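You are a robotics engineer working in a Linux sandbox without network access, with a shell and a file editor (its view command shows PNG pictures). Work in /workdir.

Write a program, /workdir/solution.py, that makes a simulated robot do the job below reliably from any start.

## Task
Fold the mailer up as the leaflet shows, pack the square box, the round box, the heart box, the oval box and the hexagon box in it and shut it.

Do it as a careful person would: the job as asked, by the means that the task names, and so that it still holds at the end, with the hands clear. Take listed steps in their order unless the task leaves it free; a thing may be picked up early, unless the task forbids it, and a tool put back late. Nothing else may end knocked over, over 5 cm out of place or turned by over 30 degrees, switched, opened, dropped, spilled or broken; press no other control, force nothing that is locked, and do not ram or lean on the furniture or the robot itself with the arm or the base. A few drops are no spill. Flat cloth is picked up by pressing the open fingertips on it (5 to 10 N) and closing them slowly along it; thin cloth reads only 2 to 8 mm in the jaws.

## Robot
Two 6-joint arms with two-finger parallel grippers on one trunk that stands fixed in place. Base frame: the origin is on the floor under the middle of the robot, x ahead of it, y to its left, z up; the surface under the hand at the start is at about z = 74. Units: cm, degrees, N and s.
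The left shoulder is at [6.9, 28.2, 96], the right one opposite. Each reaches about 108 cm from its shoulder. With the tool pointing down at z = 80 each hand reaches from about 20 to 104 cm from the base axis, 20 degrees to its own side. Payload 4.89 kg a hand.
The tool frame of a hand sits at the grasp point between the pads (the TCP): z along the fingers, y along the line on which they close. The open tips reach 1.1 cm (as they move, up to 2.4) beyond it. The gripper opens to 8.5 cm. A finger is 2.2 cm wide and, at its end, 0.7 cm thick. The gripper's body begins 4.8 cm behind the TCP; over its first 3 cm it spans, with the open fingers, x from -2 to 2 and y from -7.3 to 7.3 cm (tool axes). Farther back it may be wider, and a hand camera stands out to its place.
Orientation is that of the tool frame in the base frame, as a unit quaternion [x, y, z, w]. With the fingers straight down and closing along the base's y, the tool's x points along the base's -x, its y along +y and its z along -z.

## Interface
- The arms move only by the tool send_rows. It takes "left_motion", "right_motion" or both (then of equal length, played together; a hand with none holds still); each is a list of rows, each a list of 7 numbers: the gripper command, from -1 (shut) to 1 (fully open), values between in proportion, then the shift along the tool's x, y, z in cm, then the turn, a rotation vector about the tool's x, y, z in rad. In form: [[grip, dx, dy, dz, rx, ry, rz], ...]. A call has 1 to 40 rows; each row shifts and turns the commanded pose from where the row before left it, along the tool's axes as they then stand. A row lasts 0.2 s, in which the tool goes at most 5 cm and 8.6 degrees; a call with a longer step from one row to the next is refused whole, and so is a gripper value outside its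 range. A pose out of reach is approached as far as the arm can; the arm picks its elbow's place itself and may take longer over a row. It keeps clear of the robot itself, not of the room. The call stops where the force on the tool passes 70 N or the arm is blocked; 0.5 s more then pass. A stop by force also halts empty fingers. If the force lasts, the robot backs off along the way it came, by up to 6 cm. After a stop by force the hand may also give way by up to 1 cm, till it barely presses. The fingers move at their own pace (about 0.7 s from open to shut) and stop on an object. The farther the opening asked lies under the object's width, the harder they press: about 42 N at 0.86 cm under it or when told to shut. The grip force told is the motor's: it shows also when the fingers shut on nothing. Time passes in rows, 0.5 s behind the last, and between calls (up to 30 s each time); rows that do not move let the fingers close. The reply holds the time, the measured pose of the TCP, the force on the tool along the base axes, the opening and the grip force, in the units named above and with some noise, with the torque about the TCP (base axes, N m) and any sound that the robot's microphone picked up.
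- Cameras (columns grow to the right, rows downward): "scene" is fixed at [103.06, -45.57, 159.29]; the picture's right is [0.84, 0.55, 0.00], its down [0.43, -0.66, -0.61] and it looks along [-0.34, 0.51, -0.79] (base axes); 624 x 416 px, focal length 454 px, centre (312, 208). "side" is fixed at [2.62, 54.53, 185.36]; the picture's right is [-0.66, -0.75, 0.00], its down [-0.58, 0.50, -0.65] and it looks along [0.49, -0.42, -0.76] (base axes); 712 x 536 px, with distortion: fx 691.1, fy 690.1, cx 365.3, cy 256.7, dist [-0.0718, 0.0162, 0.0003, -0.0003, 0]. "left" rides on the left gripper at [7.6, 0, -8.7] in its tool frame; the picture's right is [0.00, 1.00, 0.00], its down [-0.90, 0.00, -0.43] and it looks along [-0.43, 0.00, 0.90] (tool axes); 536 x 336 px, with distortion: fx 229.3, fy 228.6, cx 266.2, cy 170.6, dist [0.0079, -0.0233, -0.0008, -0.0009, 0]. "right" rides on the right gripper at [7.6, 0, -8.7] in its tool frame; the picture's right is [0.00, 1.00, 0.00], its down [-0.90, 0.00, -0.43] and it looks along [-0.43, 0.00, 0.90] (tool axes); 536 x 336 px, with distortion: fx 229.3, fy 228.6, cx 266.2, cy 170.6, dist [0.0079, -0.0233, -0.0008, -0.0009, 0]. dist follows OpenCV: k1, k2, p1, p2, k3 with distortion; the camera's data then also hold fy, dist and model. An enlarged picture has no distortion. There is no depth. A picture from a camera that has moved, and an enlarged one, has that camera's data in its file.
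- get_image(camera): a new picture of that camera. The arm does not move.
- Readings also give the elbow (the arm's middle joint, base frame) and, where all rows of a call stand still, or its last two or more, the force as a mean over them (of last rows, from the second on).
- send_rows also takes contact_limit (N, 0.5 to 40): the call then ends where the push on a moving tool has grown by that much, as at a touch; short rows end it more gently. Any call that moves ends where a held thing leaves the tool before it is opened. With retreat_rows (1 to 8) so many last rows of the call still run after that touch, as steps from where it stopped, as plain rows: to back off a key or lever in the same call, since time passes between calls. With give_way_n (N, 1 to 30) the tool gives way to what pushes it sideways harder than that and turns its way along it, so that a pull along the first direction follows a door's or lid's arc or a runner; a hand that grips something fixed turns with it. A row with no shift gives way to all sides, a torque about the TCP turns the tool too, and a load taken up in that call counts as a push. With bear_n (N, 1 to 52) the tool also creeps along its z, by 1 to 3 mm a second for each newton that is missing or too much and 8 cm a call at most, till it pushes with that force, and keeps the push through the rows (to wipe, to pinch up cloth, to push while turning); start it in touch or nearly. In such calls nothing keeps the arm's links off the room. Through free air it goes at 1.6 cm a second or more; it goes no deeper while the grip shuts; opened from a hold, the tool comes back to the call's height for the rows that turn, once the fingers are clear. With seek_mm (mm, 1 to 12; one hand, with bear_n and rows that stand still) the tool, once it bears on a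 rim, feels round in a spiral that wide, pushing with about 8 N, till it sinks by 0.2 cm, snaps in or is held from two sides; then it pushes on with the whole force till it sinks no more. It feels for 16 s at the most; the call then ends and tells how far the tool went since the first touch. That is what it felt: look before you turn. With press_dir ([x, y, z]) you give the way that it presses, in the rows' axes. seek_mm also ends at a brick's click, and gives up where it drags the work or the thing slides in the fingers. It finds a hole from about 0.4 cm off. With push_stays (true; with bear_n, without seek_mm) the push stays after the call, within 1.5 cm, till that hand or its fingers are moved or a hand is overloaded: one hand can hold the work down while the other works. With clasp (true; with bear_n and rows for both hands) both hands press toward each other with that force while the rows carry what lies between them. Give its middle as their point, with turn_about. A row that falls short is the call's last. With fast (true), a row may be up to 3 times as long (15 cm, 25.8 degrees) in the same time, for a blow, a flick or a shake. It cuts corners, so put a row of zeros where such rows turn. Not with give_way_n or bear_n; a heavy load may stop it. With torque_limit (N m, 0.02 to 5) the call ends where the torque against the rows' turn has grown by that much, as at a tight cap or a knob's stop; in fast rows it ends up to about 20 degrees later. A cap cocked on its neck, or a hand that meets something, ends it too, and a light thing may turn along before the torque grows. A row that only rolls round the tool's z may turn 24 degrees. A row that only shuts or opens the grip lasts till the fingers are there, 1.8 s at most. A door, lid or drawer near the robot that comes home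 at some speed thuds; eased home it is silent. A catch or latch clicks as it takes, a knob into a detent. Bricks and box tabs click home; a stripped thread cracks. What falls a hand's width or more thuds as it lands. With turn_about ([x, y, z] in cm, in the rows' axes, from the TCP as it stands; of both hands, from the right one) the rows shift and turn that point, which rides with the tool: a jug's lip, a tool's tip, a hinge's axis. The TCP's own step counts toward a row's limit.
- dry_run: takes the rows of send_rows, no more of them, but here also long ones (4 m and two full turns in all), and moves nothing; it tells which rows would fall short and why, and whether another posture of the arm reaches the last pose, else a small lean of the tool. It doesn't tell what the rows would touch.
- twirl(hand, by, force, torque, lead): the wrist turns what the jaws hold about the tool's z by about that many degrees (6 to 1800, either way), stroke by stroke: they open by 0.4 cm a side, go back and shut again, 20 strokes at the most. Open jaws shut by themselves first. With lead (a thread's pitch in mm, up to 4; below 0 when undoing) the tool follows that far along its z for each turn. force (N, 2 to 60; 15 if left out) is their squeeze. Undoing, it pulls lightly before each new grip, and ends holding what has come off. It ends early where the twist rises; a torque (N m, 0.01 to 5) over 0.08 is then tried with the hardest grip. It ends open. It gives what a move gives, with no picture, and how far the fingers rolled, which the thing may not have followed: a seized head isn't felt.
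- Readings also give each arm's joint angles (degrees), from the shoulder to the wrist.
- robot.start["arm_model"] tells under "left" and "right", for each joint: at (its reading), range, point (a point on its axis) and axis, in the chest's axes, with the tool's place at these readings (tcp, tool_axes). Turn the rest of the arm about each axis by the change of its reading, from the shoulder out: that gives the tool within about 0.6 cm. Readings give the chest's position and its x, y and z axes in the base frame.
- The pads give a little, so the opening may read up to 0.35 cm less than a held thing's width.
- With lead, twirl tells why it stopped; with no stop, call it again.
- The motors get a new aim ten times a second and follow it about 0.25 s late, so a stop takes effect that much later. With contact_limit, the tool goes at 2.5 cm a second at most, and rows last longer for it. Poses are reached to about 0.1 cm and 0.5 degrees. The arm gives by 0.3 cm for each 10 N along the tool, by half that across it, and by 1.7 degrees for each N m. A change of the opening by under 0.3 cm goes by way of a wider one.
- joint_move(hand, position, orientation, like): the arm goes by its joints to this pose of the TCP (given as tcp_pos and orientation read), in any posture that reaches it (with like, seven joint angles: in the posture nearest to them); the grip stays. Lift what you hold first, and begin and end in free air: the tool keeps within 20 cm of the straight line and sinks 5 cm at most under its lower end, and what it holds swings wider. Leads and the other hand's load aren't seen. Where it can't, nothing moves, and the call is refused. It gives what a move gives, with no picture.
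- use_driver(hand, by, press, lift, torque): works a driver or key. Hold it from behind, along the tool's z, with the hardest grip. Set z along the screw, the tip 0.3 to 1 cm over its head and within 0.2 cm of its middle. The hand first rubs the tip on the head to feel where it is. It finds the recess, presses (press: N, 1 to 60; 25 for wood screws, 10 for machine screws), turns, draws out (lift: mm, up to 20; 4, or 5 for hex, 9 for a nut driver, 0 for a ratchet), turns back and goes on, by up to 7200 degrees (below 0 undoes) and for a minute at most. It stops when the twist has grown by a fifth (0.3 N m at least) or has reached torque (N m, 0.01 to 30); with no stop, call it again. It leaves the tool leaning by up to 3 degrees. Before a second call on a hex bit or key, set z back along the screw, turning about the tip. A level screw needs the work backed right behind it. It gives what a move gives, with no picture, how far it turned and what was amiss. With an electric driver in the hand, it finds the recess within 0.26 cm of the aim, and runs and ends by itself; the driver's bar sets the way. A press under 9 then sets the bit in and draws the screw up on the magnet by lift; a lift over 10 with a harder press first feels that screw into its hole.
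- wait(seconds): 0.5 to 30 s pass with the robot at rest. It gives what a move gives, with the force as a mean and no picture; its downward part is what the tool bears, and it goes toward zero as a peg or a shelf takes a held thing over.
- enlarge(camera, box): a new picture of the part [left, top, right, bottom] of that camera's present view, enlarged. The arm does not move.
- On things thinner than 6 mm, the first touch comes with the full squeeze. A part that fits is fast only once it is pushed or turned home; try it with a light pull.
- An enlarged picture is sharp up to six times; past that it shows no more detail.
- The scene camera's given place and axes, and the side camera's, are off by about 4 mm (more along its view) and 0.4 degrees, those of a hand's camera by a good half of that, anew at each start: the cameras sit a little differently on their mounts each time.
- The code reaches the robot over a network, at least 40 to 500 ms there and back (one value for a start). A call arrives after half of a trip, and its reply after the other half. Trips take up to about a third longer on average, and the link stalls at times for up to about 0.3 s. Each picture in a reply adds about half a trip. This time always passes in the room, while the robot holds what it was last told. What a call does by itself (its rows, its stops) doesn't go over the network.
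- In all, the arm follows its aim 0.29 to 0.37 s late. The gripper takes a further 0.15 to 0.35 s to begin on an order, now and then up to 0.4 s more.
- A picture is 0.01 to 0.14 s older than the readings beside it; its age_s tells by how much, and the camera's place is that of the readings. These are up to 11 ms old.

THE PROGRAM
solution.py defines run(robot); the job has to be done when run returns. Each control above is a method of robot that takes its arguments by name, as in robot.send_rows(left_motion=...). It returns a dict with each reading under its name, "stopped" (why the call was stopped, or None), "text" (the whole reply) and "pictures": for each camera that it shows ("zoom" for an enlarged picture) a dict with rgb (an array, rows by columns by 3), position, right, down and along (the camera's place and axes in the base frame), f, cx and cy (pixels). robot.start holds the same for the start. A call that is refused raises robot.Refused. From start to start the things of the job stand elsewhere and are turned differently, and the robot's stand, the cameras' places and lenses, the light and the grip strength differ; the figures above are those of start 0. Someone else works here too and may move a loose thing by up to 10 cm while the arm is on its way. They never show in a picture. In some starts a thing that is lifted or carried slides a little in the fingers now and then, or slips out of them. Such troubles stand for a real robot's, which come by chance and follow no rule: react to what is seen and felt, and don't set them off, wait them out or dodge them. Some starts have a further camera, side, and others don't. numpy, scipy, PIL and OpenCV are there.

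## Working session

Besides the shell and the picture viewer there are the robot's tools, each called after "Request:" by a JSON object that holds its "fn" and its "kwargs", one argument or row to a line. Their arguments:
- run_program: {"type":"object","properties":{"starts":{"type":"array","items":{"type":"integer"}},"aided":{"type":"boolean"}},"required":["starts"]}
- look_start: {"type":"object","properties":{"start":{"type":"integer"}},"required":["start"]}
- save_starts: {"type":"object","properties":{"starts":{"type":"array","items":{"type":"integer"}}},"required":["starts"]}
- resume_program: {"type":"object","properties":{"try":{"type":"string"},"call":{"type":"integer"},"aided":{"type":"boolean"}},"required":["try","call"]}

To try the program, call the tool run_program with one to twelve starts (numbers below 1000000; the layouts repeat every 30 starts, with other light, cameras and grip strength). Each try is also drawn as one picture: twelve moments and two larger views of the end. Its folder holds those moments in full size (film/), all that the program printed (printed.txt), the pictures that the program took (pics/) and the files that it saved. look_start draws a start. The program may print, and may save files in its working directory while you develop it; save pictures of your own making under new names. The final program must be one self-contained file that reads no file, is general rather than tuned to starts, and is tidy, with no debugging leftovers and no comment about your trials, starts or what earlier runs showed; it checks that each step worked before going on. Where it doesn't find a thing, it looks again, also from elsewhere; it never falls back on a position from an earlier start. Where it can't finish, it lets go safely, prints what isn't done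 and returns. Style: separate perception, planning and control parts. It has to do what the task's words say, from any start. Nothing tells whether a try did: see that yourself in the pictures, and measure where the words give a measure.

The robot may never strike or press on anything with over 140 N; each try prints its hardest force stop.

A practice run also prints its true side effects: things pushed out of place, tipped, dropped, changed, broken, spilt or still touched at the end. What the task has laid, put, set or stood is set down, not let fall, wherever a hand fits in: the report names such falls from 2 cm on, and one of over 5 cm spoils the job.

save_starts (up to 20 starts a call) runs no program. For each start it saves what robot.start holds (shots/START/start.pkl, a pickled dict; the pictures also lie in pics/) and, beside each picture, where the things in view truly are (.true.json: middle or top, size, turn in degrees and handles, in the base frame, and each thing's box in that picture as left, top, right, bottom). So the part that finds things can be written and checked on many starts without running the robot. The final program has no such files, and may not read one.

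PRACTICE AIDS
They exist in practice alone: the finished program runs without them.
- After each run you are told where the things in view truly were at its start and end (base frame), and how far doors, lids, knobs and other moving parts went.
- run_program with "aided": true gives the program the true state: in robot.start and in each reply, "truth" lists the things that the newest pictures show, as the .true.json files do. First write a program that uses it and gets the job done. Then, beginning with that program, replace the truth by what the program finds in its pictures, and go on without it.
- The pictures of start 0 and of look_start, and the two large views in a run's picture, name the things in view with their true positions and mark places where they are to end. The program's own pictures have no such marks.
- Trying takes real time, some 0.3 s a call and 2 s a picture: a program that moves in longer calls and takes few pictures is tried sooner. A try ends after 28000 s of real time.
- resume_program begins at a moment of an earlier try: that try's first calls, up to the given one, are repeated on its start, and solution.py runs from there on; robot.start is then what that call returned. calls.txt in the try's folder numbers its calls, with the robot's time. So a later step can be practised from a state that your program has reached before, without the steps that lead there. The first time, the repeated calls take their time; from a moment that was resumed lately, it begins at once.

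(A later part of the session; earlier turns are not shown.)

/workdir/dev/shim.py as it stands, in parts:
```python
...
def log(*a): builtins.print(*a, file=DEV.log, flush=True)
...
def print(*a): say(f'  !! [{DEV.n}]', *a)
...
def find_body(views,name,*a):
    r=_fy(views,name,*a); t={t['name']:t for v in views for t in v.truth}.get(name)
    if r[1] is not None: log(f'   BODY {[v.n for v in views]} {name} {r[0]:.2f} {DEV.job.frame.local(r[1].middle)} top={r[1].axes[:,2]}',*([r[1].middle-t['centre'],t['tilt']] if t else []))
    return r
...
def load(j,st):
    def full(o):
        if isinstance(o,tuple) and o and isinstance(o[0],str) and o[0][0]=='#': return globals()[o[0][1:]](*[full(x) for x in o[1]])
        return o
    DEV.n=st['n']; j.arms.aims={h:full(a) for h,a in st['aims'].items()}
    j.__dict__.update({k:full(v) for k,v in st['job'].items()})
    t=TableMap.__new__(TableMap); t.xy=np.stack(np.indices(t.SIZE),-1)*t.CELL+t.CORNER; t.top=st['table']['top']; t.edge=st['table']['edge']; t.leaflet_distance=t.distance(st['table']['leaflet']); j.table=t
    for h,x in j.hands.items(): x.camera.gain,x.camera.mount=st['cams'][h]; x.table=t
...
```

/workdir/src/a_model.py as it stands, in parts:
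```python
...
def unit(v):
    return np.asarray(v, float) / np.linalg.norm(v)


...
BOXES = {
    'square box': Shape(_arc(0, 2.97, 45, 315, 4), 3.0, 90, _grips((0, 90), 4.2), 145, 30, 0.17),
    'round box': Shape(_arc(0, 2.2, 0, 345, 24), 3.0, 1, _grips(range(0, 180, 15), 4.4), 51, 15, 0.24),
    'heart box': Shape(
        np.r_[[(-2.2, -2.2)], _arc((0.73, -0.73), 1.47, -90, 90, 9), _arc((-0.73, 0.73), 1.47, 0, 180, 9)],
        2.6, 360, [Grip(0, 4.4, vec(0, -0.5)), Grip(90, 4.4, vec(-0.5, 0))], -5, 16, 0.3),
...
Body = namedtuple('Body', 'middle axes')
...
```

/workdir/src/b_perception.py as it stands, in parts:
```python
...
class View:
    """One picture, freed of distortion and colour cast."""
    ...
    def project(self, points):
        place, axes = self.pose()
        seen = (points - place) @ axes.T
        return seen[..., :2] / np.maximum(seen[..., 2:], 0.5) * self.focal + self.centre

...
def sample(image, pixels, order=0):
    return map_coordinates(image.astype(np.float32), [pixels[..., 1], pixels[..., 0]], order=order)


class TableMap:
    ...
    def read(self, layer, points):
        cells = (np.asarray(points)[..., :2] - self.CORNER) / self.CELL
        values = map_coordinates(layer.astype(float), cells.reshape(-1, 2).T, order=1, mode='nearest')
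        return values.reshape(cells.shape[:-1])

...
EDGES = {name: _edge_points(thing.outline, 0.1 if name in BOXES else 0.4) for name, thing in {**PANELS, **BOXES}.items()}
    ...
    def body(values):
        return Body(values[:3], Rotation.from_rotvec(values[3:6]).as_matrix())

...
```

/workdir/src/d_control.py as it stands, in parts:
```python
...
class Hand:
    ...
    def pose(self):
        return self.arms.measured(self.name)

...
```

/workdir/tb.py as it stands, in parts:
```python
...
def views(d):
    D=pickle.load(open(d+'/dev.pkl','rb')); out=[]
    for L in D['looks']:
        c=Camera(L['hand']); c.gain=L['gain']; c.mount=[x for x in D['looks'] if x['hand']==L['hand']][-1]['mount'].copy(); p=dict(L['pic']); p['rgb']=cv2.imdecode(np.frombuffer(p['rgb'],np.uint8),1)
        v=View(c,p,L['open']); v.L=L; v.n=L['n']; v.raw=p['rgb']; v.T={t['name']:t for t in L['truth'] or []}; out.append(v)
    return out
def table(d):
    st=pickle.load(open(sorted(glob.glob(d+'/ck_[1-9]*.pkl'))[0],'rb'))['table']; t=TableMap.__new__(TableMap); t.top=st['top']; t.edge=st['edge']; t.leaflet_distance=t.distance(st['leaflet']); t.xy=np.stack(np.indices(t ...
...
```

```bash
cd /workdir && d=runs/062_start13; awk '/!! \[302\]/,/GAVE UP/' $d/log.txt | grep "BODY\|stopped" | cut -c1-140; echo; d=runs/062_start16; awk '/DRAW hexagon/,0' $d/log.txt | grep -v "BOX" | cut -c1-140 | tail -18
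```

```text
   BODY [310, 312, 314, 316] round box 0.96 [-3.21 21.88  2.41] top=[1.   0.02 0.02] [ 0.01  0.05 -0.09] 90
[326] 776 r20 p=[ 0.81 33.    3.66] e=[-0.    0.02  0.49] F=[ 0.3 -0.3 -0.3] o=2.95/21 stopped in row 20 (right hand): the force on the tool
   BODY [331, 333, 335, 337] round box 0.96 [ 0.84 32.92  2.08] top=[-0.16 -0.99  0.01] [-0.01  0.06 -0.12] 90
[344] 824 r20 p=[ 0.89 32.68  3.34] e=[ 0.02 -0.1   0.39] F=[-0.19 -1.    0.8 ] o=4.26/25 stopped in row 20 (right hand): the force on the t
   BODY [348, 350, 352, 354] round box 0.97 [ 0.84 32.47  1.41] top=[-0.01  0.01 -1.  ] [-0.02  0.11 -0.09] 180
[361] 865 r20 p=[ 3.52 32.16  3.48] e=[0.06 0.08 0.45] F=[ 0.91 -0.59  0.3 ] o=4.3/22 stopped in row 20 (right hand): the force on the tool 
   BODY [365, 367, 369, 371] round box 0.95 [ 3.77 32.97  2.09] top=[ 0.23 -0.97  0.01] [-0.08  0.15 -0.11] 90
[378] 912 r20 p=[ 3.54 32.89  3.24] e=[-0.09  0.08  0.29] F=[0.2 0.2 0.5] o=4.28/21 stopped in row 20 (right hand): the force on the tool ch
   BODY [382, 384, 386, 388] round box 0.96 [ 3.49 32.81  1.39] top=[-0.02 -0.02 -1.  ] [-0.07  0.11 -0.11] 0
[395] 952 r20 p=[ 3.37 31.79  3.4 ] e=[-0.07 -0.27  0.38] F=[0.2 0.  0.5] o=4.31/22 stopped in row 20 (right hand): the force on the tool ch
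   BODY [399, 401, 403, 405] round box 0.96 [ 3.69 32.67  2.08] top=[-0.23  0.97 -0.01] [-0.07  0.05 -0.12] 90
[412] 995 r20 p=[ 4.04 34.17  3.23] e=[0.14 0.14 0.28] F=[0.49 0.61 0.4 ] o=4.27/22 stopped in row 20 (right hand): the force on the tool ch

   BODY [597, 599, 601, 603] hexagon box 0.95 [-4.54  2.49  1.93] top=[ 0.   -0.03  1.  ] [-0.07 -0.03  0.13] 0
[604] 1395 r17 p=[-4.61  2.48 10.02] e=[-0.07 -0.01 -0.28] F=[ 0.01 -0.2  -0.3 ] o=8.53/0
[606] 1397 r5 p=[-4.44  2.54 10.03] e=[-0.06 -0.01 -0.27] F=[-0.4  -0.01 -0.4 ] o=6.5/0
[607] 1398 r1 p=[-4.3   2.45  6.94] e=[ 0.07 -0.1  -0.36] F=[ 0.2   0.01 -0.5 ] o=6.5/0
[608] 1400 r8 p=[-4.38  2.55  3.14] e=[ 0.    0.   -0.16] F=[ 0.01 -0.2  -0.3 ] o=6.5/0
[609] 1402 r1 p=[-4.4   2.55  3.05] e=[-0.02  0.   -0.25] F=[ 0.08  0.5  -0.6 ] o=4.3/12
[610] 1404 r4 p=[-4.38  2.43  8.42] e=[-0.01 -0.12 -0.28] F=[0.59 0.22 0.  ] o=4.3/12
[611] 1406 r5 p=[-4.38  2.43  8.41] e=[-0.01 -0.12 -0.29] F=[-0.69 -0.22 -1.  ] o=4.3/13
   MISMATCH 0.004
[613] 1407 r1 p=[-4.41  2.44  8.71] e=[-0.04 -0.11 -0.29] F=[ 0.39  0.21 -0.7 ] o=4.3/12
[614] 1410 r13 p=[-4.95  2.89  8.82] e=[-0.05 -0.01 -0.18] F=[-0.3  -0.11 -0.2 ] o=4.3/12
   MISMATCH 0.000
[616] 1416 r20 p=[-4.78  2.89  3.04] e=[ 0.12 -0.01 -0.16] F=[-0.2  -0.01 -0.2 ] o=4.3/12 stopped in row 20 (right hand): the force on the t
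[617] 1417 r1 p=[-4.78  2.89  3.05] e=[0.   0.   0.01] F=[-0.32  0.49  0.4 ] o=5.01/0
[618] 1419 r5 p=[-4.94  2.95 10.04] e=[-0.16  0.06  0.  ] F=[-0.52  0.48  0.3 ] o=5.05/0
[619] 1422 r15 p=[ 2.92  1.99 21.97] e=[-0.08 -0.01 -0.03] F=[-0.91  0.37  0.3 ] o=8.52/0
   FIT [620] q=0.86 [70.04 -9.79 -2.19] d=[ 0.04 -0.02 -0.36] {} | bw=0 fw=89 iw=85 lbe=79 ls=90 rbe=79 rfe=90 rs=90 wt=94 dM=[-0.04 -0.01] 
cpu 82 t 1422.5
```

```bash
cd /workdir && cat > tmp3.py <<'EOF'
import pickle,cv2,numpy as np,sys
L={x['n']:x for x in pickle.load(open('runs/062_start13/dev.pkl','rb'))['looks']}
rows=[]
for s in (310,331,348,365,382):
    r=[]
    for n in range(s,s+8,2):
        x=L[n]; p=x['pic']; im=cv2.imdecode(np.frombuffer(p['rgb'],np.uint8),1)[...,::-1]
        t=[t for t in x['truth'] if t['name']=='round box'][0]
        q=(np.array(t['centre'])-p['position'])@np.array([p['right'],p['down'],p['along']]).T; u,v=q[:2]/q[2]*p['f']+(p['cx'],p['cy'])
        r.append(cv2.resize(cv2.getRectSubPix(np.ascontiguousarray(im),(80,80),(float(u),float(v))),(200,200),interpolation=cv2.INTER_CUBIC))
    rows.append(np.hstack(r))
cv2.imwrite('pics/m.png',np.vstack(rows))
EOF
python3 tmp3.py; cat tb.py | head -30
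```

```text
import pickle,glob,sys,time
exec(''.join(open(f).read() for f in('src/a_model.py','src/b_perception.py')))
np.set_printoptions(precision=2,suppress=True,linewidth=200)
def views(d):
    D=pickle.load(open(d+'/dev.pkl','rb')); out=[]
    for L in D['looks']:
        c=Camera(L['hand']); c.gain=L['gain']; c.mount=[x for x in D['looks'] if x['hand']==L['hand']][-1]['mount'].copy(); p=dict(L['pic']); p['rgb']=cv2.imdecode(np.frombuffer(p['rgb'],np.uint8),1)
        v=View(c,p,L['open']); v.L=L; v.n=L['n']; v.raw=p['rgb']; v.T={t['name']:t for t in L['truth'] or []}; out.append(v)
    return out
def table(d):
    st=pickle.load(open(sorted(glob.glob(d+'/ck_[1-9]*.pkl'))[0],'rb'))['table']; t=TableMap.__new__(TableMap); t.top=st['top']; t.edge=st['edge']; t.leaflet_distance=t.distance(st['leaflet']); t.xy=np.stack(np.indices(t.SIZE),-1)*t.CELL+t.CORNER; return t
if __name__=='__main__':
  R={}
  for d in sys.argv[1:]:
    tm=table(d)
    for v in views(d):
        for b in BOXES:
            t=time.time(); s,p=find_box(v,b,tm)
            if s>.45:
                if b not in v.T: print('ghost?',d,v.n,b,round(s,2),p); continue
                T=v.T[b]; P=BOXES[b].period; dist=np.linalg.norm(v.pose()[0]-T['centre']); e=turn(Z,-p[2])[:2,:2]@(p[:2]-T['centre'][:2]) if b[2]=='a' and b[0]=='h' else p[:2]-T['centre'][:2]
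                R.setdefault((b,dist<24),[]).append([s,*e,(p[2]-T['yaw']+P/2)%P-P/2,time.time()-t])
  for k in sorted(R):
    a=np.array(R[k]); print(k,len(a),'med',np.median(a,0),'p5',np.percentile(a,5,0),'p95',np.percentile(a,95,0))
```

View /workdir/pics/m.png

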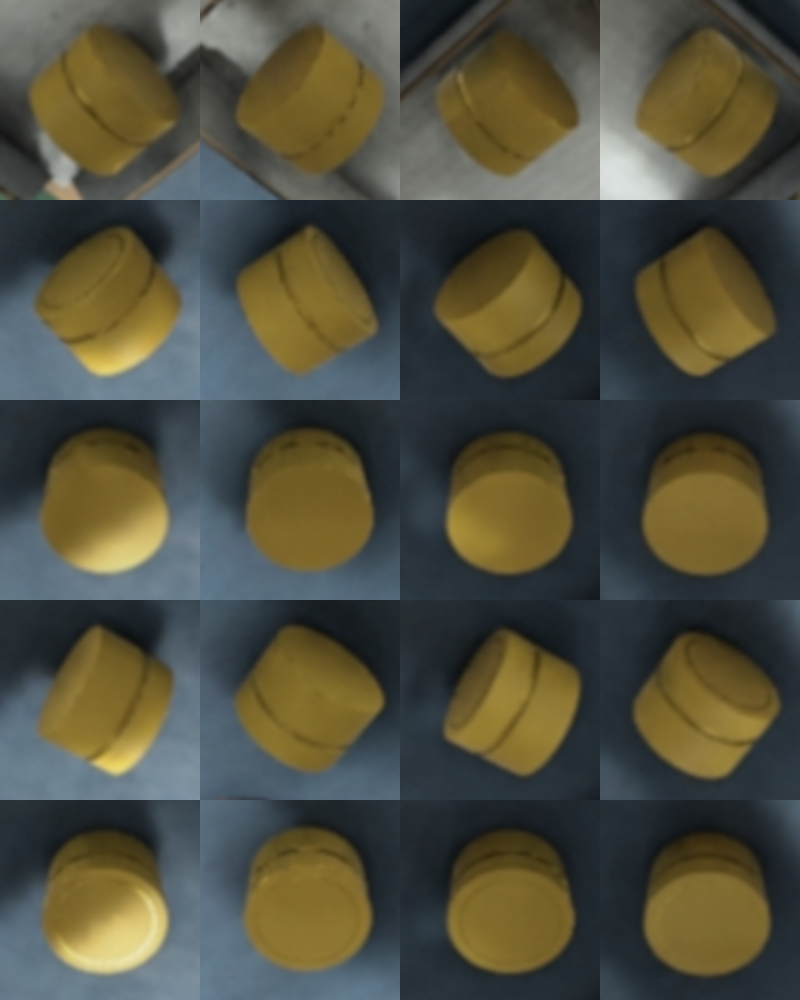

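```bash
cd /workdir && cat > tmp3.py <<'EOF'
import tb,re
from tb import *
S=[]
for d in sorted(glob.glob('runs/05[789]_*')+glob.glob('runs/06[12]_*')):
    sets=[(eval(m[1]),m[2]) for m in re.finditer(r'BODY (\[[\d, ]+\]) (\w+ box)',open(d+'/log.txt').read())]
    if not sets: continue
    V={v.n:v for v in views(d)}; tm=table(d); last=None
    for ns,name in sets:
        vs=[V[n] for n in ns if n in V]
        if len(vs)<2: continue
        s,b=find_body(vs,name,tm); T=[v.T[name] for v in vs if name in v.T]
        if b is None or s<.5 or (last is not None and np.linalg.norm(b.middle-last.middle)<.4): continue
        last=b
        S.append((d,ns[0],name,[dict(rgb=v.rgb.astype(np.float16),focal=v.focal,centre=v.centre,pose=v.pose()) for v in vs],tuple(b),T[-1]['tilt'] if T and np.linalg.norm(b.middle-T[-1]['centre'])<1.5 else None))
pickle.dump(S,open('dev/bodies2.pkl','wb')); print(len(S))
EOF
timeout 570 python3 tmp3.py
```

```text
157
```

```bash
cd /workdir && cat > tmp2.py <<'EOF'
from tb import *
from tb import _right_way_round
def seam(views,name,body):
    ring,_,outward=EDGES[name]; levels=np.linspace(-0.4,0.4,33)*BOXES[name].height; out=0
    for view in views:
        facing=ring[outward@unit((view.pose()[0]-body.middle)@body.axes)>0.2]
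        if not len(facing): continue
        shade=np.log(sample(view.value,view.project((facing+levels[:,None,None]*Z)@body.axes.T+body.middle),1)+1)
        out=out+np.median(np.minimum(shade[:-8],shade[8:])-shade[4:-4],axis=1)
    return out
bad=0
for i,(d,n,name,vs,b,tilt) in enumerate(pickle.load(open('dev/bodies2.pkl','rb'))):
    V=[]
    for x in vs:
        v=View.__new__(View); v.__dict__.update(x); v.rgb=v.rgb.astype(np.float32); v.value=v.rgb.max(-1); v.pose=lambda p=x['pose']:p; V.append(v)
    b=Body(*b); s=seam(V,name,b); up=b.axes[2,2]; new=s.argmax()>12; hi,lo=s[13:].max(),s[:12].max()
    truth=None if tilt is None or abs(up)<.6 else (tilt<90)==(up>0)
    if not new or truth is False or min(hi,lo)>max(hi,lo)-.12: print(i,d[5:],n,name,tilt,round(up,2),'old ok' if truth else 'old WRONG' if truth is False else '?','new',new,s.argmax(),round(hi,2),round(lo,2))
EOF
python3 tmp2.py
```

```text
0 058_start14 250 square box 90 -0.03 ? new True 20 0.05 0.0
2 058_start14 375 round box 0 1.0 old ok new True 17 -0.07 -0.16
3 058_start14 416 heart box 90 0.13 ? new False 12 -0.09 -0.12
4 058_start14 521 oval box 16 0.95 old ok new True 19 -0.05 -0.07
5 058_start14 542 oval box 0 1.0 old ok new True 13 -0.03 -0.11
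7 058_start14 666 hexagon box 180 -1.0 old ok new False 0 -0.17 -0.16
8 058_start17 238 square box 180 -1.0 old ok new True 17 -0.1 -0.12
9 058_start17 255 square box 90 0.0 ? new False 4 -0.11 -0.04
12 058_start17 333 round box 0 1.0 old ok new True 16 -0.07 -0.17
13 058_start17 374 heart box 90 0.01 ? new True 18 -0.07 -0.15
15 058_start17 614 hexagon box 19 0.99 old ok new False 5 -0.08 -0.08
17 058_start17 662 round box 0 1.0 old ok new True 13 -0.1 -0.18
19 058_start18 262 square box 90 0.01 ? new False 12 0.08 -0.05
20 058_start18 296 square box 180 -1.0 old ok new True 19 -0.05 -0.1
22 058_start18 372 round box None 1.0 ? new False 10 -0.16 -0.11
23 058_start18 392 round box None 1.0 ? new False 12 -0.15 -0.12
24 058_start18 438 heart box None 0.01 ? new True 18 -0.03 -0.07
25 058_start18 458 heart box None 0.01 ? new True 16 -0.0 -0.07
33 058_start19 363 round box 180 -1.0 old ok new False 2 -0.13 -0.1
34 058_start19 404 heart box 90 -0.01 ? new False 11 -0.07 0.01
35 058_start19 425 heart box 180 -1.0 old ok new True 13 -0.1 -0.1
36 058_start19 463 oval box 90 -0.02 ? new False 3 -0.04 -0.02
37 058_start19 483 oval box 180 -1.0 old ok new True 24 -0.06 -0.13
40 058_start19 580 round box 180 -1.0 old ok new False 4 -0.14 -0.13
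41 059_start14 251 square box 90 0.09 ? new False 1 -0.05 -0.01
42 059_start14 259 square box 90 -0.04 ? new True 21 0.0 -0.11
43 059_start14 288 round box 180 -1.0 old ok new False 4 -0.13 -0.12
45 059_start14 338 round box 0 1.0 old ok new True 17 -0.12 -0.16
47 059_start14 415 heart box 0 1.0 old ok new False 12 -0.02 -0.01
48 059_start14 456 oval box 0 1.0 old ok new False 8 -0.13 -0.12
52 059_start17 307 round box 0 1.0 old ok new False 11 -0.17 -0.13
54 059_start17 377 heart box 90 0.01 ? new True 18 -0.02 -0.1
55 059_start17 405 heart box 90 0.0 ? new False 10 -0.02 0.0
58 059_start17 496 oval box 90 -0.02 ? new False 11 0.04 0.17
59 059_start17 556 hexagon box 180 -1.0 old ok new True 16 -0.09 -0.14
63 059_start18 284 square box 0 1.0 old ok new True 14 -0.08 -0.15
65 059_start18 350 round box 0 1.0 old ok new True 18 -0.08 -0.13
66 059_start18 391 heart box 90 0.01 ? new True 17 -0.0 -0.03
67 059_start18 419 heart box 0 1.0 old ok new False 12 -0.08 -0.1
69 059_start18 484 oval box 90 -0.01 ? new True 17 0.0 -0.03
71 059_start18 537 oval box 0 1.0 old ok new False 0 -0.1 -0.08
74 059_start19 255 square box 90 0.0 ? new True 21 -0.06 -0.13
75 059_start19 283 square box 90 0.0 ? new True 20 0.01 -0.06
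76 059_start19 308 square box 0 1.0 old ok new True 14 -0.04 -0.14
77 059_start19 349 round box 0 1.0 old ok new True 17 -0.05 -0.15
78 059_start19 378 heart box 0 1.0 old ok new False 11 -0.24 -0.18
79 059_start19 422 oval box 0 1.0 old ok new False 0 -0.19 -0.14
81 059_start19 514 hexagon box 0 1.0 old ok new True 17 -0.11 -0.18
82 061_start11 267 square box 90 -0.02 ? new False 12 -0.12 -0.09
83 061_start11 287 square box 90 0.01 ? new True 20 -0.05 -0.11
84 061_start11 304 square box 0 1.0 old ok new True 15 -0.06 -0.15
85 061_start11 345 round box 0 1.0 old ok new True 17 -0.08 -0.15
87 061_start11 385 round box 0 1.0 old ok new True 15 -0.04 -0.15
88 061_start11 406 round box 0 1.0 old ok new True 16 -0.04 -0.14
89 061_start11 590 oval box 0 1.0 old ok new False 10 -0.19 -0.12
90 061_start11 609 oval box 0 1.0 old ok new False 0 -0.2 -0.09
91 061_start11 630 oval box 0 1.0 old ok new False 0 -0.15 -0.08
92 061_start11 651 oval box 0 1.0 old ok new False 0 -0.21 -0.09
93 061_start11 670 oval box 0 1.0 old ok new False 0 -0.23 -0.1
94 061_start11 689 oval box 0 1.0 old ok new False 0 -0.24 -0.14
95 061_start11 710 heart box 0 1.0 old ok new False 0 -0.1 -0.07
96 061_start13 231 square box 90 -0.02 ? new True 16 -0.03 -0.04
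98 061_start13 268 square box 0 1.0 old ok new False 0 -0.13 -0.13
99 061_start13 309 round box 0 1.0 old ok new True 14 -0.09 -0.11
100 061_start13 363 heart box 0 1.0 old ok new False 0 -0.14 -0.12
101 061_start13 434 oval box 0 1.0 old ok new False 9 -0.22 -0.1
102 061_start13 453 oval box 0 1.0 old ok new False 0 -0.18 -0.08
103 061_start13 472 oval box 0 1.0 old ok new False 0 -0.24 -0.1
104 061_start13 491 oval box 0 1.0 old ok new False 0 -0.15 -0.1
105 061_start13 510 oval box 0 1.0 old ok new False 0 -0.18 -0.12
106 061_start13 529 oval box 0 1.0 old ok new False 12 -0.07 -0.09
107 061_start13 550 heart box 0 0.99 old ok new False 0 -0.15 -0.08
108 061_start16 250 square box 0 1.0 old ok new False 8 -0.08 -0.08
109 061_start16 280 square box 90 -0.0 ? new True 13 0.02 -0.1
110 061_start16 300 square box 90 0.02 ? new True 13 0.02 -0.08
111 061_start16 317 square box 0 1.0 old ok new True 15 -0.05 -0.13
112 061_start16 356 round box 0 1.0 old ok new True 16 -0.07 -0.15
113 061_start16 397 heart box 0 1.0 old ok new False 0 -0.23 -0.06
114 061_start16 416 heart box 0 1.0 old ok new False 0 -0.19 -0.04
115 061_start16 435 heart box 0 1.0 old ok new False 0 -0.22 -0.05
116 061_start16 454 heart box 0 1.0 old ok new False 0 -0.22 -0.04
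117 062_start11 263 square box 0 0.65 old ok new False 3 -0.11 -0.09
118 062_start11 287 square box 0 1.0 old ok new False 12 -0.1 -0.11
119 062_start11 331 round box 0 1.0 old ok new True 17 -0.05 -0.14
120 062_start11 356 round box 0 1.0 old ok new True 16 -0.08 -0.12
121 062_start11 400 heart box 0 0.98 old ok new False 12 -0.11 -0.13
122 062_start11 429 heart box 0 0.96 old ok new True 23 -0.13 -0.15
123 062_start11 453 heart box 0 1.0 old ok new False 10 -0.14 -0.12
124 062_start11 483 heart box 0 0.98 old ok new False 6 -0.23 -0.13
125 062_start11 503 heart box 0 1.0 old ok new False 12 -0.07 -0.09
126 062_start11 544 oval box 90 0.0 ? new False 12 0.12 -0.01
127 062_start11 564 oval box 0 1.0 old ok new False 0 -0.11 -0.04
128 062_start11 606 hexagon box 0 1.0 old ok new True 24 -0.12 -0.13
129 062_start13 233 square box 90 -0.01 ? new False 4 -0.08 -0.02
131 062_start13 270 square box 0 1.0 old ok new False 0 -0.12 -0.09
133 062_start13 331 round box 90 0.01 ? new False 8 -0.12 0.39
134 062_start13 348 round box 180 -1.0 old ok new True 18 -0.11 -0.15
136 062_start13 382 round box 0 -1.0 ? new False 9 -0.18 -0.05
138 062_start13 448 heart box 90 0.01 ? new True 19 0.02 -0.05
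139 062_start13 468 heart box 90 0.02 ? new False 12 -0.02 -0.02
140 062_start13 526 oval box 39 0.78 old ok new False 12 0.03 0.0
141 062_start13 574 oval box 0 1.0 old ok new True 13 -0.06 -0.09
142 062_start13 598 oval box 0 1.0 old ok new False 12 -0.03 -0.03
143 062_start13 641 hexagon box 0 1.0 old ok new True 16 -0.1 -0.2
145 062_start16 267 square box 90 0.02 ? new True 20 0.02 -0.03
146 062_start16 284 square box 0 1.0 old ok new True 14 -0.02 -0.11
149 062_start16 362 round box 0 1.0 old ok new True 16 -0.08 -0.16
151 062_start16 423 heart box 90 0.0 ? new True 14 0.03 -0.07
152 062_start16 440 heart box 0 1.0 old ok new False 12 -0.13 -0.13
154 062_start16 528 oval box 0 1.0 old ok new False 0 -0.12 0.08
155 062_start16 572 hexagon box 0 1.0 old ok new False 0 -0.28 -0.25
156 062_start16 597 hexagon box 0 1.0 old ok new True 23 -0.21 -0.22
```

```bash
cd /workdir && cat > tmp2.py <<'EOF'
from tb import *
from tb import _right_way_round
def lines(view, body, curves, k):
    pixels = view.project(np.array(curves) @ body.axes.T + body.middle)
    colours = np.stack([sample(channel, pixels, 1) for channel in cv2.split(view.rgb)], -1)
    ground = (colours[:-2*k] + colours[2*k:]) / 2
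    return np.linalg.norm(np.median((colours[k:-k] - ground) / ground.max(-1,keepdims=True), axis=1), axis=-1)
D=[]
for i,(d,n,name,vs,b,tilt) in enumerate(pickle.load(open('dev/bodies2.pkl','rb'))):
    V=[]
    for x in vs:
        v=View.__new__(View); v.__dict__.update(x); v.rgb=v.rgb.astype(np.float32); v.pose=lambda p=x['pose']:p; V.append(v)
    D.append((i,name,V,Body(*b),tilt))
for k,sc in ((2,np.linspace(.54,.9,13)),(3,np.linspace(.51,.93,15))):
  R={}
  for i,name,V,b,tilt in D:
    (ring,_,outward),h,up=EDGES[name],BOXES[name].height,b.axes[2]
    if abs(up[2])>.6 and tilt is not None:
        c=[s*ring+np.sign(up[2])*h/2*Z for s in sc]
        R.setdefault((tilt<90,name[:5]),[]).append(np.mean([lines(v,b,c,k).max() for v in V]))
  for key in sorted(R): a=np.sort(R[key])*1000; print(k,key,len(a),(a[:6] if key[0] else a[-6:]).astype(int))
out=[]
for i,name,V,b,tilt in D:
    (ring,_,outward),h,up=EDGES[name],BOXES[name].height,b.axes[2]
    if abs(up[2])<=.6:
        s=sum(lines(v,b,[ring[outward@up>.5]+p*h*Z for p in np.linspace(-.38,.38,20)],3) for v in V)
        out.append(f"{i}{name[:2]}:{s.argmax()}({s[7:].max()/s[:7].max():.1f})")
print(' '.join(out))
EOF
python3 tmp2.py
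```

```text
2 (False, 'heart') 1 [13]
2 (False, 'hexag') 2 [10 14]
2 (False, 'oval ') 1 [5]
2 (False, 'round') 4 [ 9 11 14 14]
2 (False, 'squar') 2 [6 6]
2 (True, 'heart') 19 [11 15 17 18 20 69]
2 (True, 'hexag') 14 [ 4 29 34 38 40 40]
2 (True, 'oval ') 23 [58 61 66 66 67 74]
2 (True, 'round') 17 [14 18 21 43 45 45]
2 (True, 'squar') 14 [ 15 133 166 175 179 180]
3 (False, 'heart') 1 [35]
3 (False, 'hexag') 2 [29 33]
3 (False, 'oval ') 1 [20]
3 (False, 'round') 4 [30 31 43 49]
3 (False, 'squar') 2 [19 21]
3 (True, 'heart') 19 [ 23  29  36  42  45 116]
3 (True, 'hexag') 14 [10 64 66 70 71 71]
3 (True, 'oval ') 23 [114 121 122 132 134 142]
3 (True, 'round') 17 [29 39 50 71 76 80]
3 (True, 'squar') 14 [ 30 226 285 301 305 313]
0sq:9(2.5) 1ro:9(1.9) 3he:11(2.1) 6he:9(2.1) 9sq:9(2.4) 11ro:10(2.5) 13he:7(1.5) 18sq:9(2.3) 19sq:9(2.3) 21sq:9(2.3) 24he:8(2.0) 25he:7(2.2) 26ov:9(2.1) 30sq:9(2.3) 32ro:9(1.9) 34he:8(1.3) 36ov:9(2.0) 41sq:13(2.5) 42sq:9(2.4) 44ro:9(1.7) 50sq:9(2.3) 53he:9(1.7) 54he:8(1.8) 55he:8(1.7) 57ov:8(1.9) 58ov:8(2.2) 60he:10(2.2) 64ro:10(2.1) 66he:8(1.8) 69ov:8(1.9) 70ov:8(2.0) 72he:8(2.0) 74sq:8(2.8) 75sq:9(2.3) 82sq:10(3.4) 83sq:9(2.3) 96sq:10(2.7) 97sq:9(2.5) 109sq:10(2.4) 110sq:10(2.5) 126ov:8(2.1) 129sq:10(3.1) 130sq:9(2.6) 132ro:9(2.2) 133ro:4(0.4) 135ro:9(2.3) 137ro:9(2.2) 138he:7(1.1) 139he:8(2.2) 144sq:10(2.9) 145sq:9(2.5) 147ro:9(1.8) 148ro:9(2.0) 150he:9(1.1) 151he:7(1.1)
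```

```bash
cd /workdir && ls && wc -l src/* && cat mk.py sub.py && cat src/a_model.py
```

```text
bench.py
build.py
clr.py
dev
mk.py
mont.py
ov.py
pics
runs
shots
solution.py
src
src_bak1
start0
sub.py
tb.py
tmp1.py
tmp2.py
tmp3.py
tv.py
  186 src/a_model.py
  396 src/b_perception.py
  283 src/c_planning.py
  229 src/d_control.py
  741 src/e_job.py
 1835 total
"""mk.py [final] | [until=N] [from=RUN:STEP] [tries=N] [v=1]"""
import sys,base64,pickle,glob,zlib
o=dict(a.split('=') for a in sys.argv[1:] if '=' in a)
src=''.join(open(f).read() for f in sorted(glob.glob('src/[a-z]_*.py')))
if 'final' not in sys.argv:
    st='';fr=0
    if 'from' in o:
        r,fr=o['from'].split(':'); d=glob.glob(f'runs/{r}*')[0]; b=open(f'{d}/ck_{fr}.pkl','rb').read(); st=base64.b64encode(zlib.compress(b)).decode()
        print('resume',d[5:],'call',pickle.loads(b)['n'])
    src+=open('dev/shim.py').read()+f"\nSTATE={st!r}\nFROM={fr}\nUNTIL={o.get('until',-1)}\nTRIES={o.get('tries',0)}\nVERBOSE={o.get('v',0)}\n"
if 'exp' in o: src+=open(o['exp']).read()
compile(src,'s','exec'); open('solution.py','w').write(src)
def sub(f,a,b,n=1):
    s=open(f).read(); assert s.count(a)>=1,(f,a); open(f,'w').write(s.replace(a,b,n))
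def between(f,a,b,new):
    s=open(f).read(); i=s.index(a); j=s.index(b,i) if b else len(s); open(f,'w').write(s[:i]+new+s[j:])
M,P,L,C,J,S='src/a_model.py','src/b_perception.py','src/c_planning.py','src/d_control.py','src/e_job.py','dev/shim.py'
"""Fold a die-cut mailer, pack five small boxes in it and shut it.

The parts are: the model of the things, perception (hand cameras), planning
(where to work and how to grasp), control (the two arms) and the job's steps.
Units are cm, degrees and N.  The mailer's own frame has its origin under the
middle of its floor, x across, y toward the lid and z up from the table.
"""
import re
from collections import namedtuple
from contextlib import suppress
from functools import partial
from itertools import product

import cv2
import numpy as np
from scipy.ndimage import distance_transform_edt, map_coordinates
from scipy.optimize import least_squares
from scipy.spatial.transform import Rotation


# =============================================================================
# Model
# =============================================================================

TABLE = 74.0        # height of the work surface
CARD = 0.3          # thickness of the card
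X, Y, Z = np.eye(3)


class Failure(Exception):
    """A step could not be brought to its end."""


def vec(*values):
    return np.array(values, float)


def unit(v):
    return np.asarray(v, float) / np.linalg.norm(v)


def sind(angle):
    return np.sin(np.radians(angle))


def cosd(angle):
    return np.cos(np.radians(angle))


def turn(axis, angle):
    return Rotation.from_rotvec(unit(axis) * np.radians(angle)).as_matrix()


def solid(outline, z=0.):
    return np.c_[outline, np.full(len(outline), z)]


def wrap(angle):
    return (angle + 180) % 360 - 180


class Frame:
    """A frame on the table; mirrored if need be, so that its x points away from the robot."""

    def __init__(self, x, y, yaw, mirrored=False):
        self.pose = vec(x, y, yaw)
        self.mirrored = mirrored
        self.origin = vec(x, y, TABLE)
        self.axes = turn(Z, yaw) @ np.diag([1., -1. if mirrored else 1., 1.])

    def at(self, pose):
        return Frame(*pose, self.mirrored)

    def world(self, points):
        return np.asarray(points, float) @ self.axes.T + self.origin

    def local(self, points):
        return (np.asarray(points, float) - self.origin) @ self.axes


Panel = namedtuple('Panel', 'parent hinge outward outline')

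FLOOR_X, FLOOR_Y = 9.15, 7.15       # half size of the floor, to its creases
WALL = 4.12                         # height of the walls
EAR_Y = 6.87                        # creases of the ears
ROLL_Y = -11.58                     # middle of the double crease on the front wall
LID_X, LID_Y, FLAP_Y = 8.7, FLOOR_Y + WALL, 24.58
TUCK = 3.3                          # depth of the lid's wings and flap


def _panels():
    def both(half):
        return np.array(half + [(-x, y) for x, y in reversed(half)])

    panels = {
        'floor': Panel(None, None, None, both([(FLOOR_X, -FLOOR_Y), (FLOOR_X, FLOOR_Y)])),
        'front wall': Panel('floor', -FLOOR_Y * Y, -Y, both([(9.3, -11.25), (9.3, -FLOOR_Y)])),
        'wall top': Panel('front wall', -11.25 * Y, -Y, both([(9.0, -11.92), (9.0, -11.25)])),
        'inner wall': Panel('wall top', -11.92 * Y, -Y, both([
            (3.15, -15.9), (3.6, -16.24), (6.35, -16.24), (6.9, -15.9), (8.55, -15.9), (8.85, -11.92)])),
        'back wall': Panel('floor', FLOOR_Y * Y, Y, both([(9.25, FLOOR_Y), (9.25, LID_Y)])),
        'lid': Panel('back wall', LID_Y * Y, Y, both([(LID_X, LID_Y), (LID_X, FLAP_Y)])),
        'flap': Panel('lid', FLAP_Y * Y, Y, both([(8.1, FLAP_Y), (7.05, 27.8)])),
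    }
    for place, s in (('near', -1), ('far', 1)):
        side, mirror = place + ' side', vec(s, 1)
        panels[side] = Panel('floor', s * FLOOR_X * X, s * X, mirror * [
            (FLOOR_X, -EAR_Y), (13.27, -EAR_Y), (13.27, EAR_Y), (FLOOR_X, EAR_Y)])
        panels[place + ' front ear'] = Panel(side, -EAR_Y * Y, -Y, mirror * [
            (9.55, -12.2), (12.05, -12.2), (13.08, -10.3), (13.08, -EAR_Y), (9.55, -EAR_Y)])
        panels[place + ' back ear'] = Panel(side, EAR_Y * Y, Y, mirror * [
            (9.55, EAR_Y), (13.08, EAR_Y), (13.08, 9.65), (12.05, 11.6), (9.55, 11.6)])
        panels[place + ' wing'] = Panel('lid', s * LID_X * X, s * X, mirror * [
            (LID_X, 11.8), (9.57, 12.1), (10.4, 12.75), (11.3, 13.9), (12, 15.3), (12, 22.45), (LID_X, 23.7)])
    return panels


PANELS = _panels()
BLANK_MIDDLE = vec(0, 6, 0)

# The three creases of the front wall, at the stages of its folding.
FRONT_FLAT, FRONT_CREASED, FRONT_RAISED, FRONT_SPRUNG, FRONT_LOCKED = (
    dict(zip(('front wall', 'wall top', 'inner wall'), angles))
    for angles in ((0, 0, 0), (0, 10, 24), (46, 12, 30), (52, 35, 68), (89, 89, 90)))


def panel_poses(frame, angles):
    """For each panel, the rotation and shift that take it from the flat blank into the room."""
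    poses = {}
    for name, panel in PANELS.items():
        if panel.parent is None:
            poses[name] = frame.axes, frame.world([0, 0, CARD / 2])
        else:
            axes, origin = poses[panel.parent]
            fold = turn(np.cross(panel.outward, Z), angles.get(name, 0))
            poses[name] = axes @ fold, origin + axes @ (panel.hinge - fold @ panel.hinge)
    return poses


def panel_polygons(frame, angles=None):
    """The outlines of the panels in the room; without angles, those of the flat blank."""
    return [solid(PANELS[name].outline) @ axes.T + origin
            for name, (axes, origin) in panel_poses(frame, angles or {}).items()]


# A grip is the direction in which the jaws close, the width there and the point to hold.
Grip = namedtuple('Grip', 'angle width point')
Shape = namedtuple('Shape', 'outline height period grips hue hue_range saturation')


def _arc(middle, radii, first, last, count):
    angles = np.linspace(first, last, count)
    return np.c_[cosd(angles), sind(angles)] * radii + middle


def _grips(angles, width):
    return [Grip(angle, width, vec(0, 0)) for angle in angles]


BOXES = {
    'square box': Shape(_arc(0, 2.97, 45, 315, 4), 3.0, 90, _grips((0, 90), 4.2), 145, 30, 0.17),
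    'round box': Shape(_arc(0, 2.2, 0, 345, 24), 3.0, 1, _grips(range(0, 180, 15), 4.4), 51, 15, 0.24),
    'heart box': Shape(
        np.r_[[(-2.2, -2.2)], _arc((0.73, -0.73), 1.47, -90, 90, 9), _arc((-0.73, 0.73), 1.47, 0, 180, 9)],
        2.6, 360, [Grip(0, 4.4, vec(0, -0.5)), Grip(90, 4.4, vec(-0.5, 0))], -5, 16, 0.3),
    'oval box': Shape(_arc(0, (2.7, 1.8), 0, 345, 24), 2.8, 180, _grips((90,), 3.6), 280, 38, 0.2),
    'hexagon box': Shape(_arc(0, 2.5, 0, 300, 6), 3.0, 60, _grips((30, 90, 150), 4.33), 23.5, 11.5, 0.3),
}

# A box that stands on the table is its x, y and turn; in any other position it is a Body.
Body = namedtuple('Body', 'middle axes')


def standing(name, box, floor=0.):
    return Body(vec(*box[:2], TABLE + floor + BOXES[name].height / 2), turn(Z, box[2]))


def stands(name, body):
    return body.axes[2, 2] > cosd(12) and body.middle[2] < TABLE + BOXES[name].height / 2 + 0.9


def box_corners(name, body):
    shape = BOXES[name]
    rings = np.concatenate([solid(shape.outline, end * shape.height / 2) for end in (-1, 1)])
    return rings @ body.axes.T + body.middle
```

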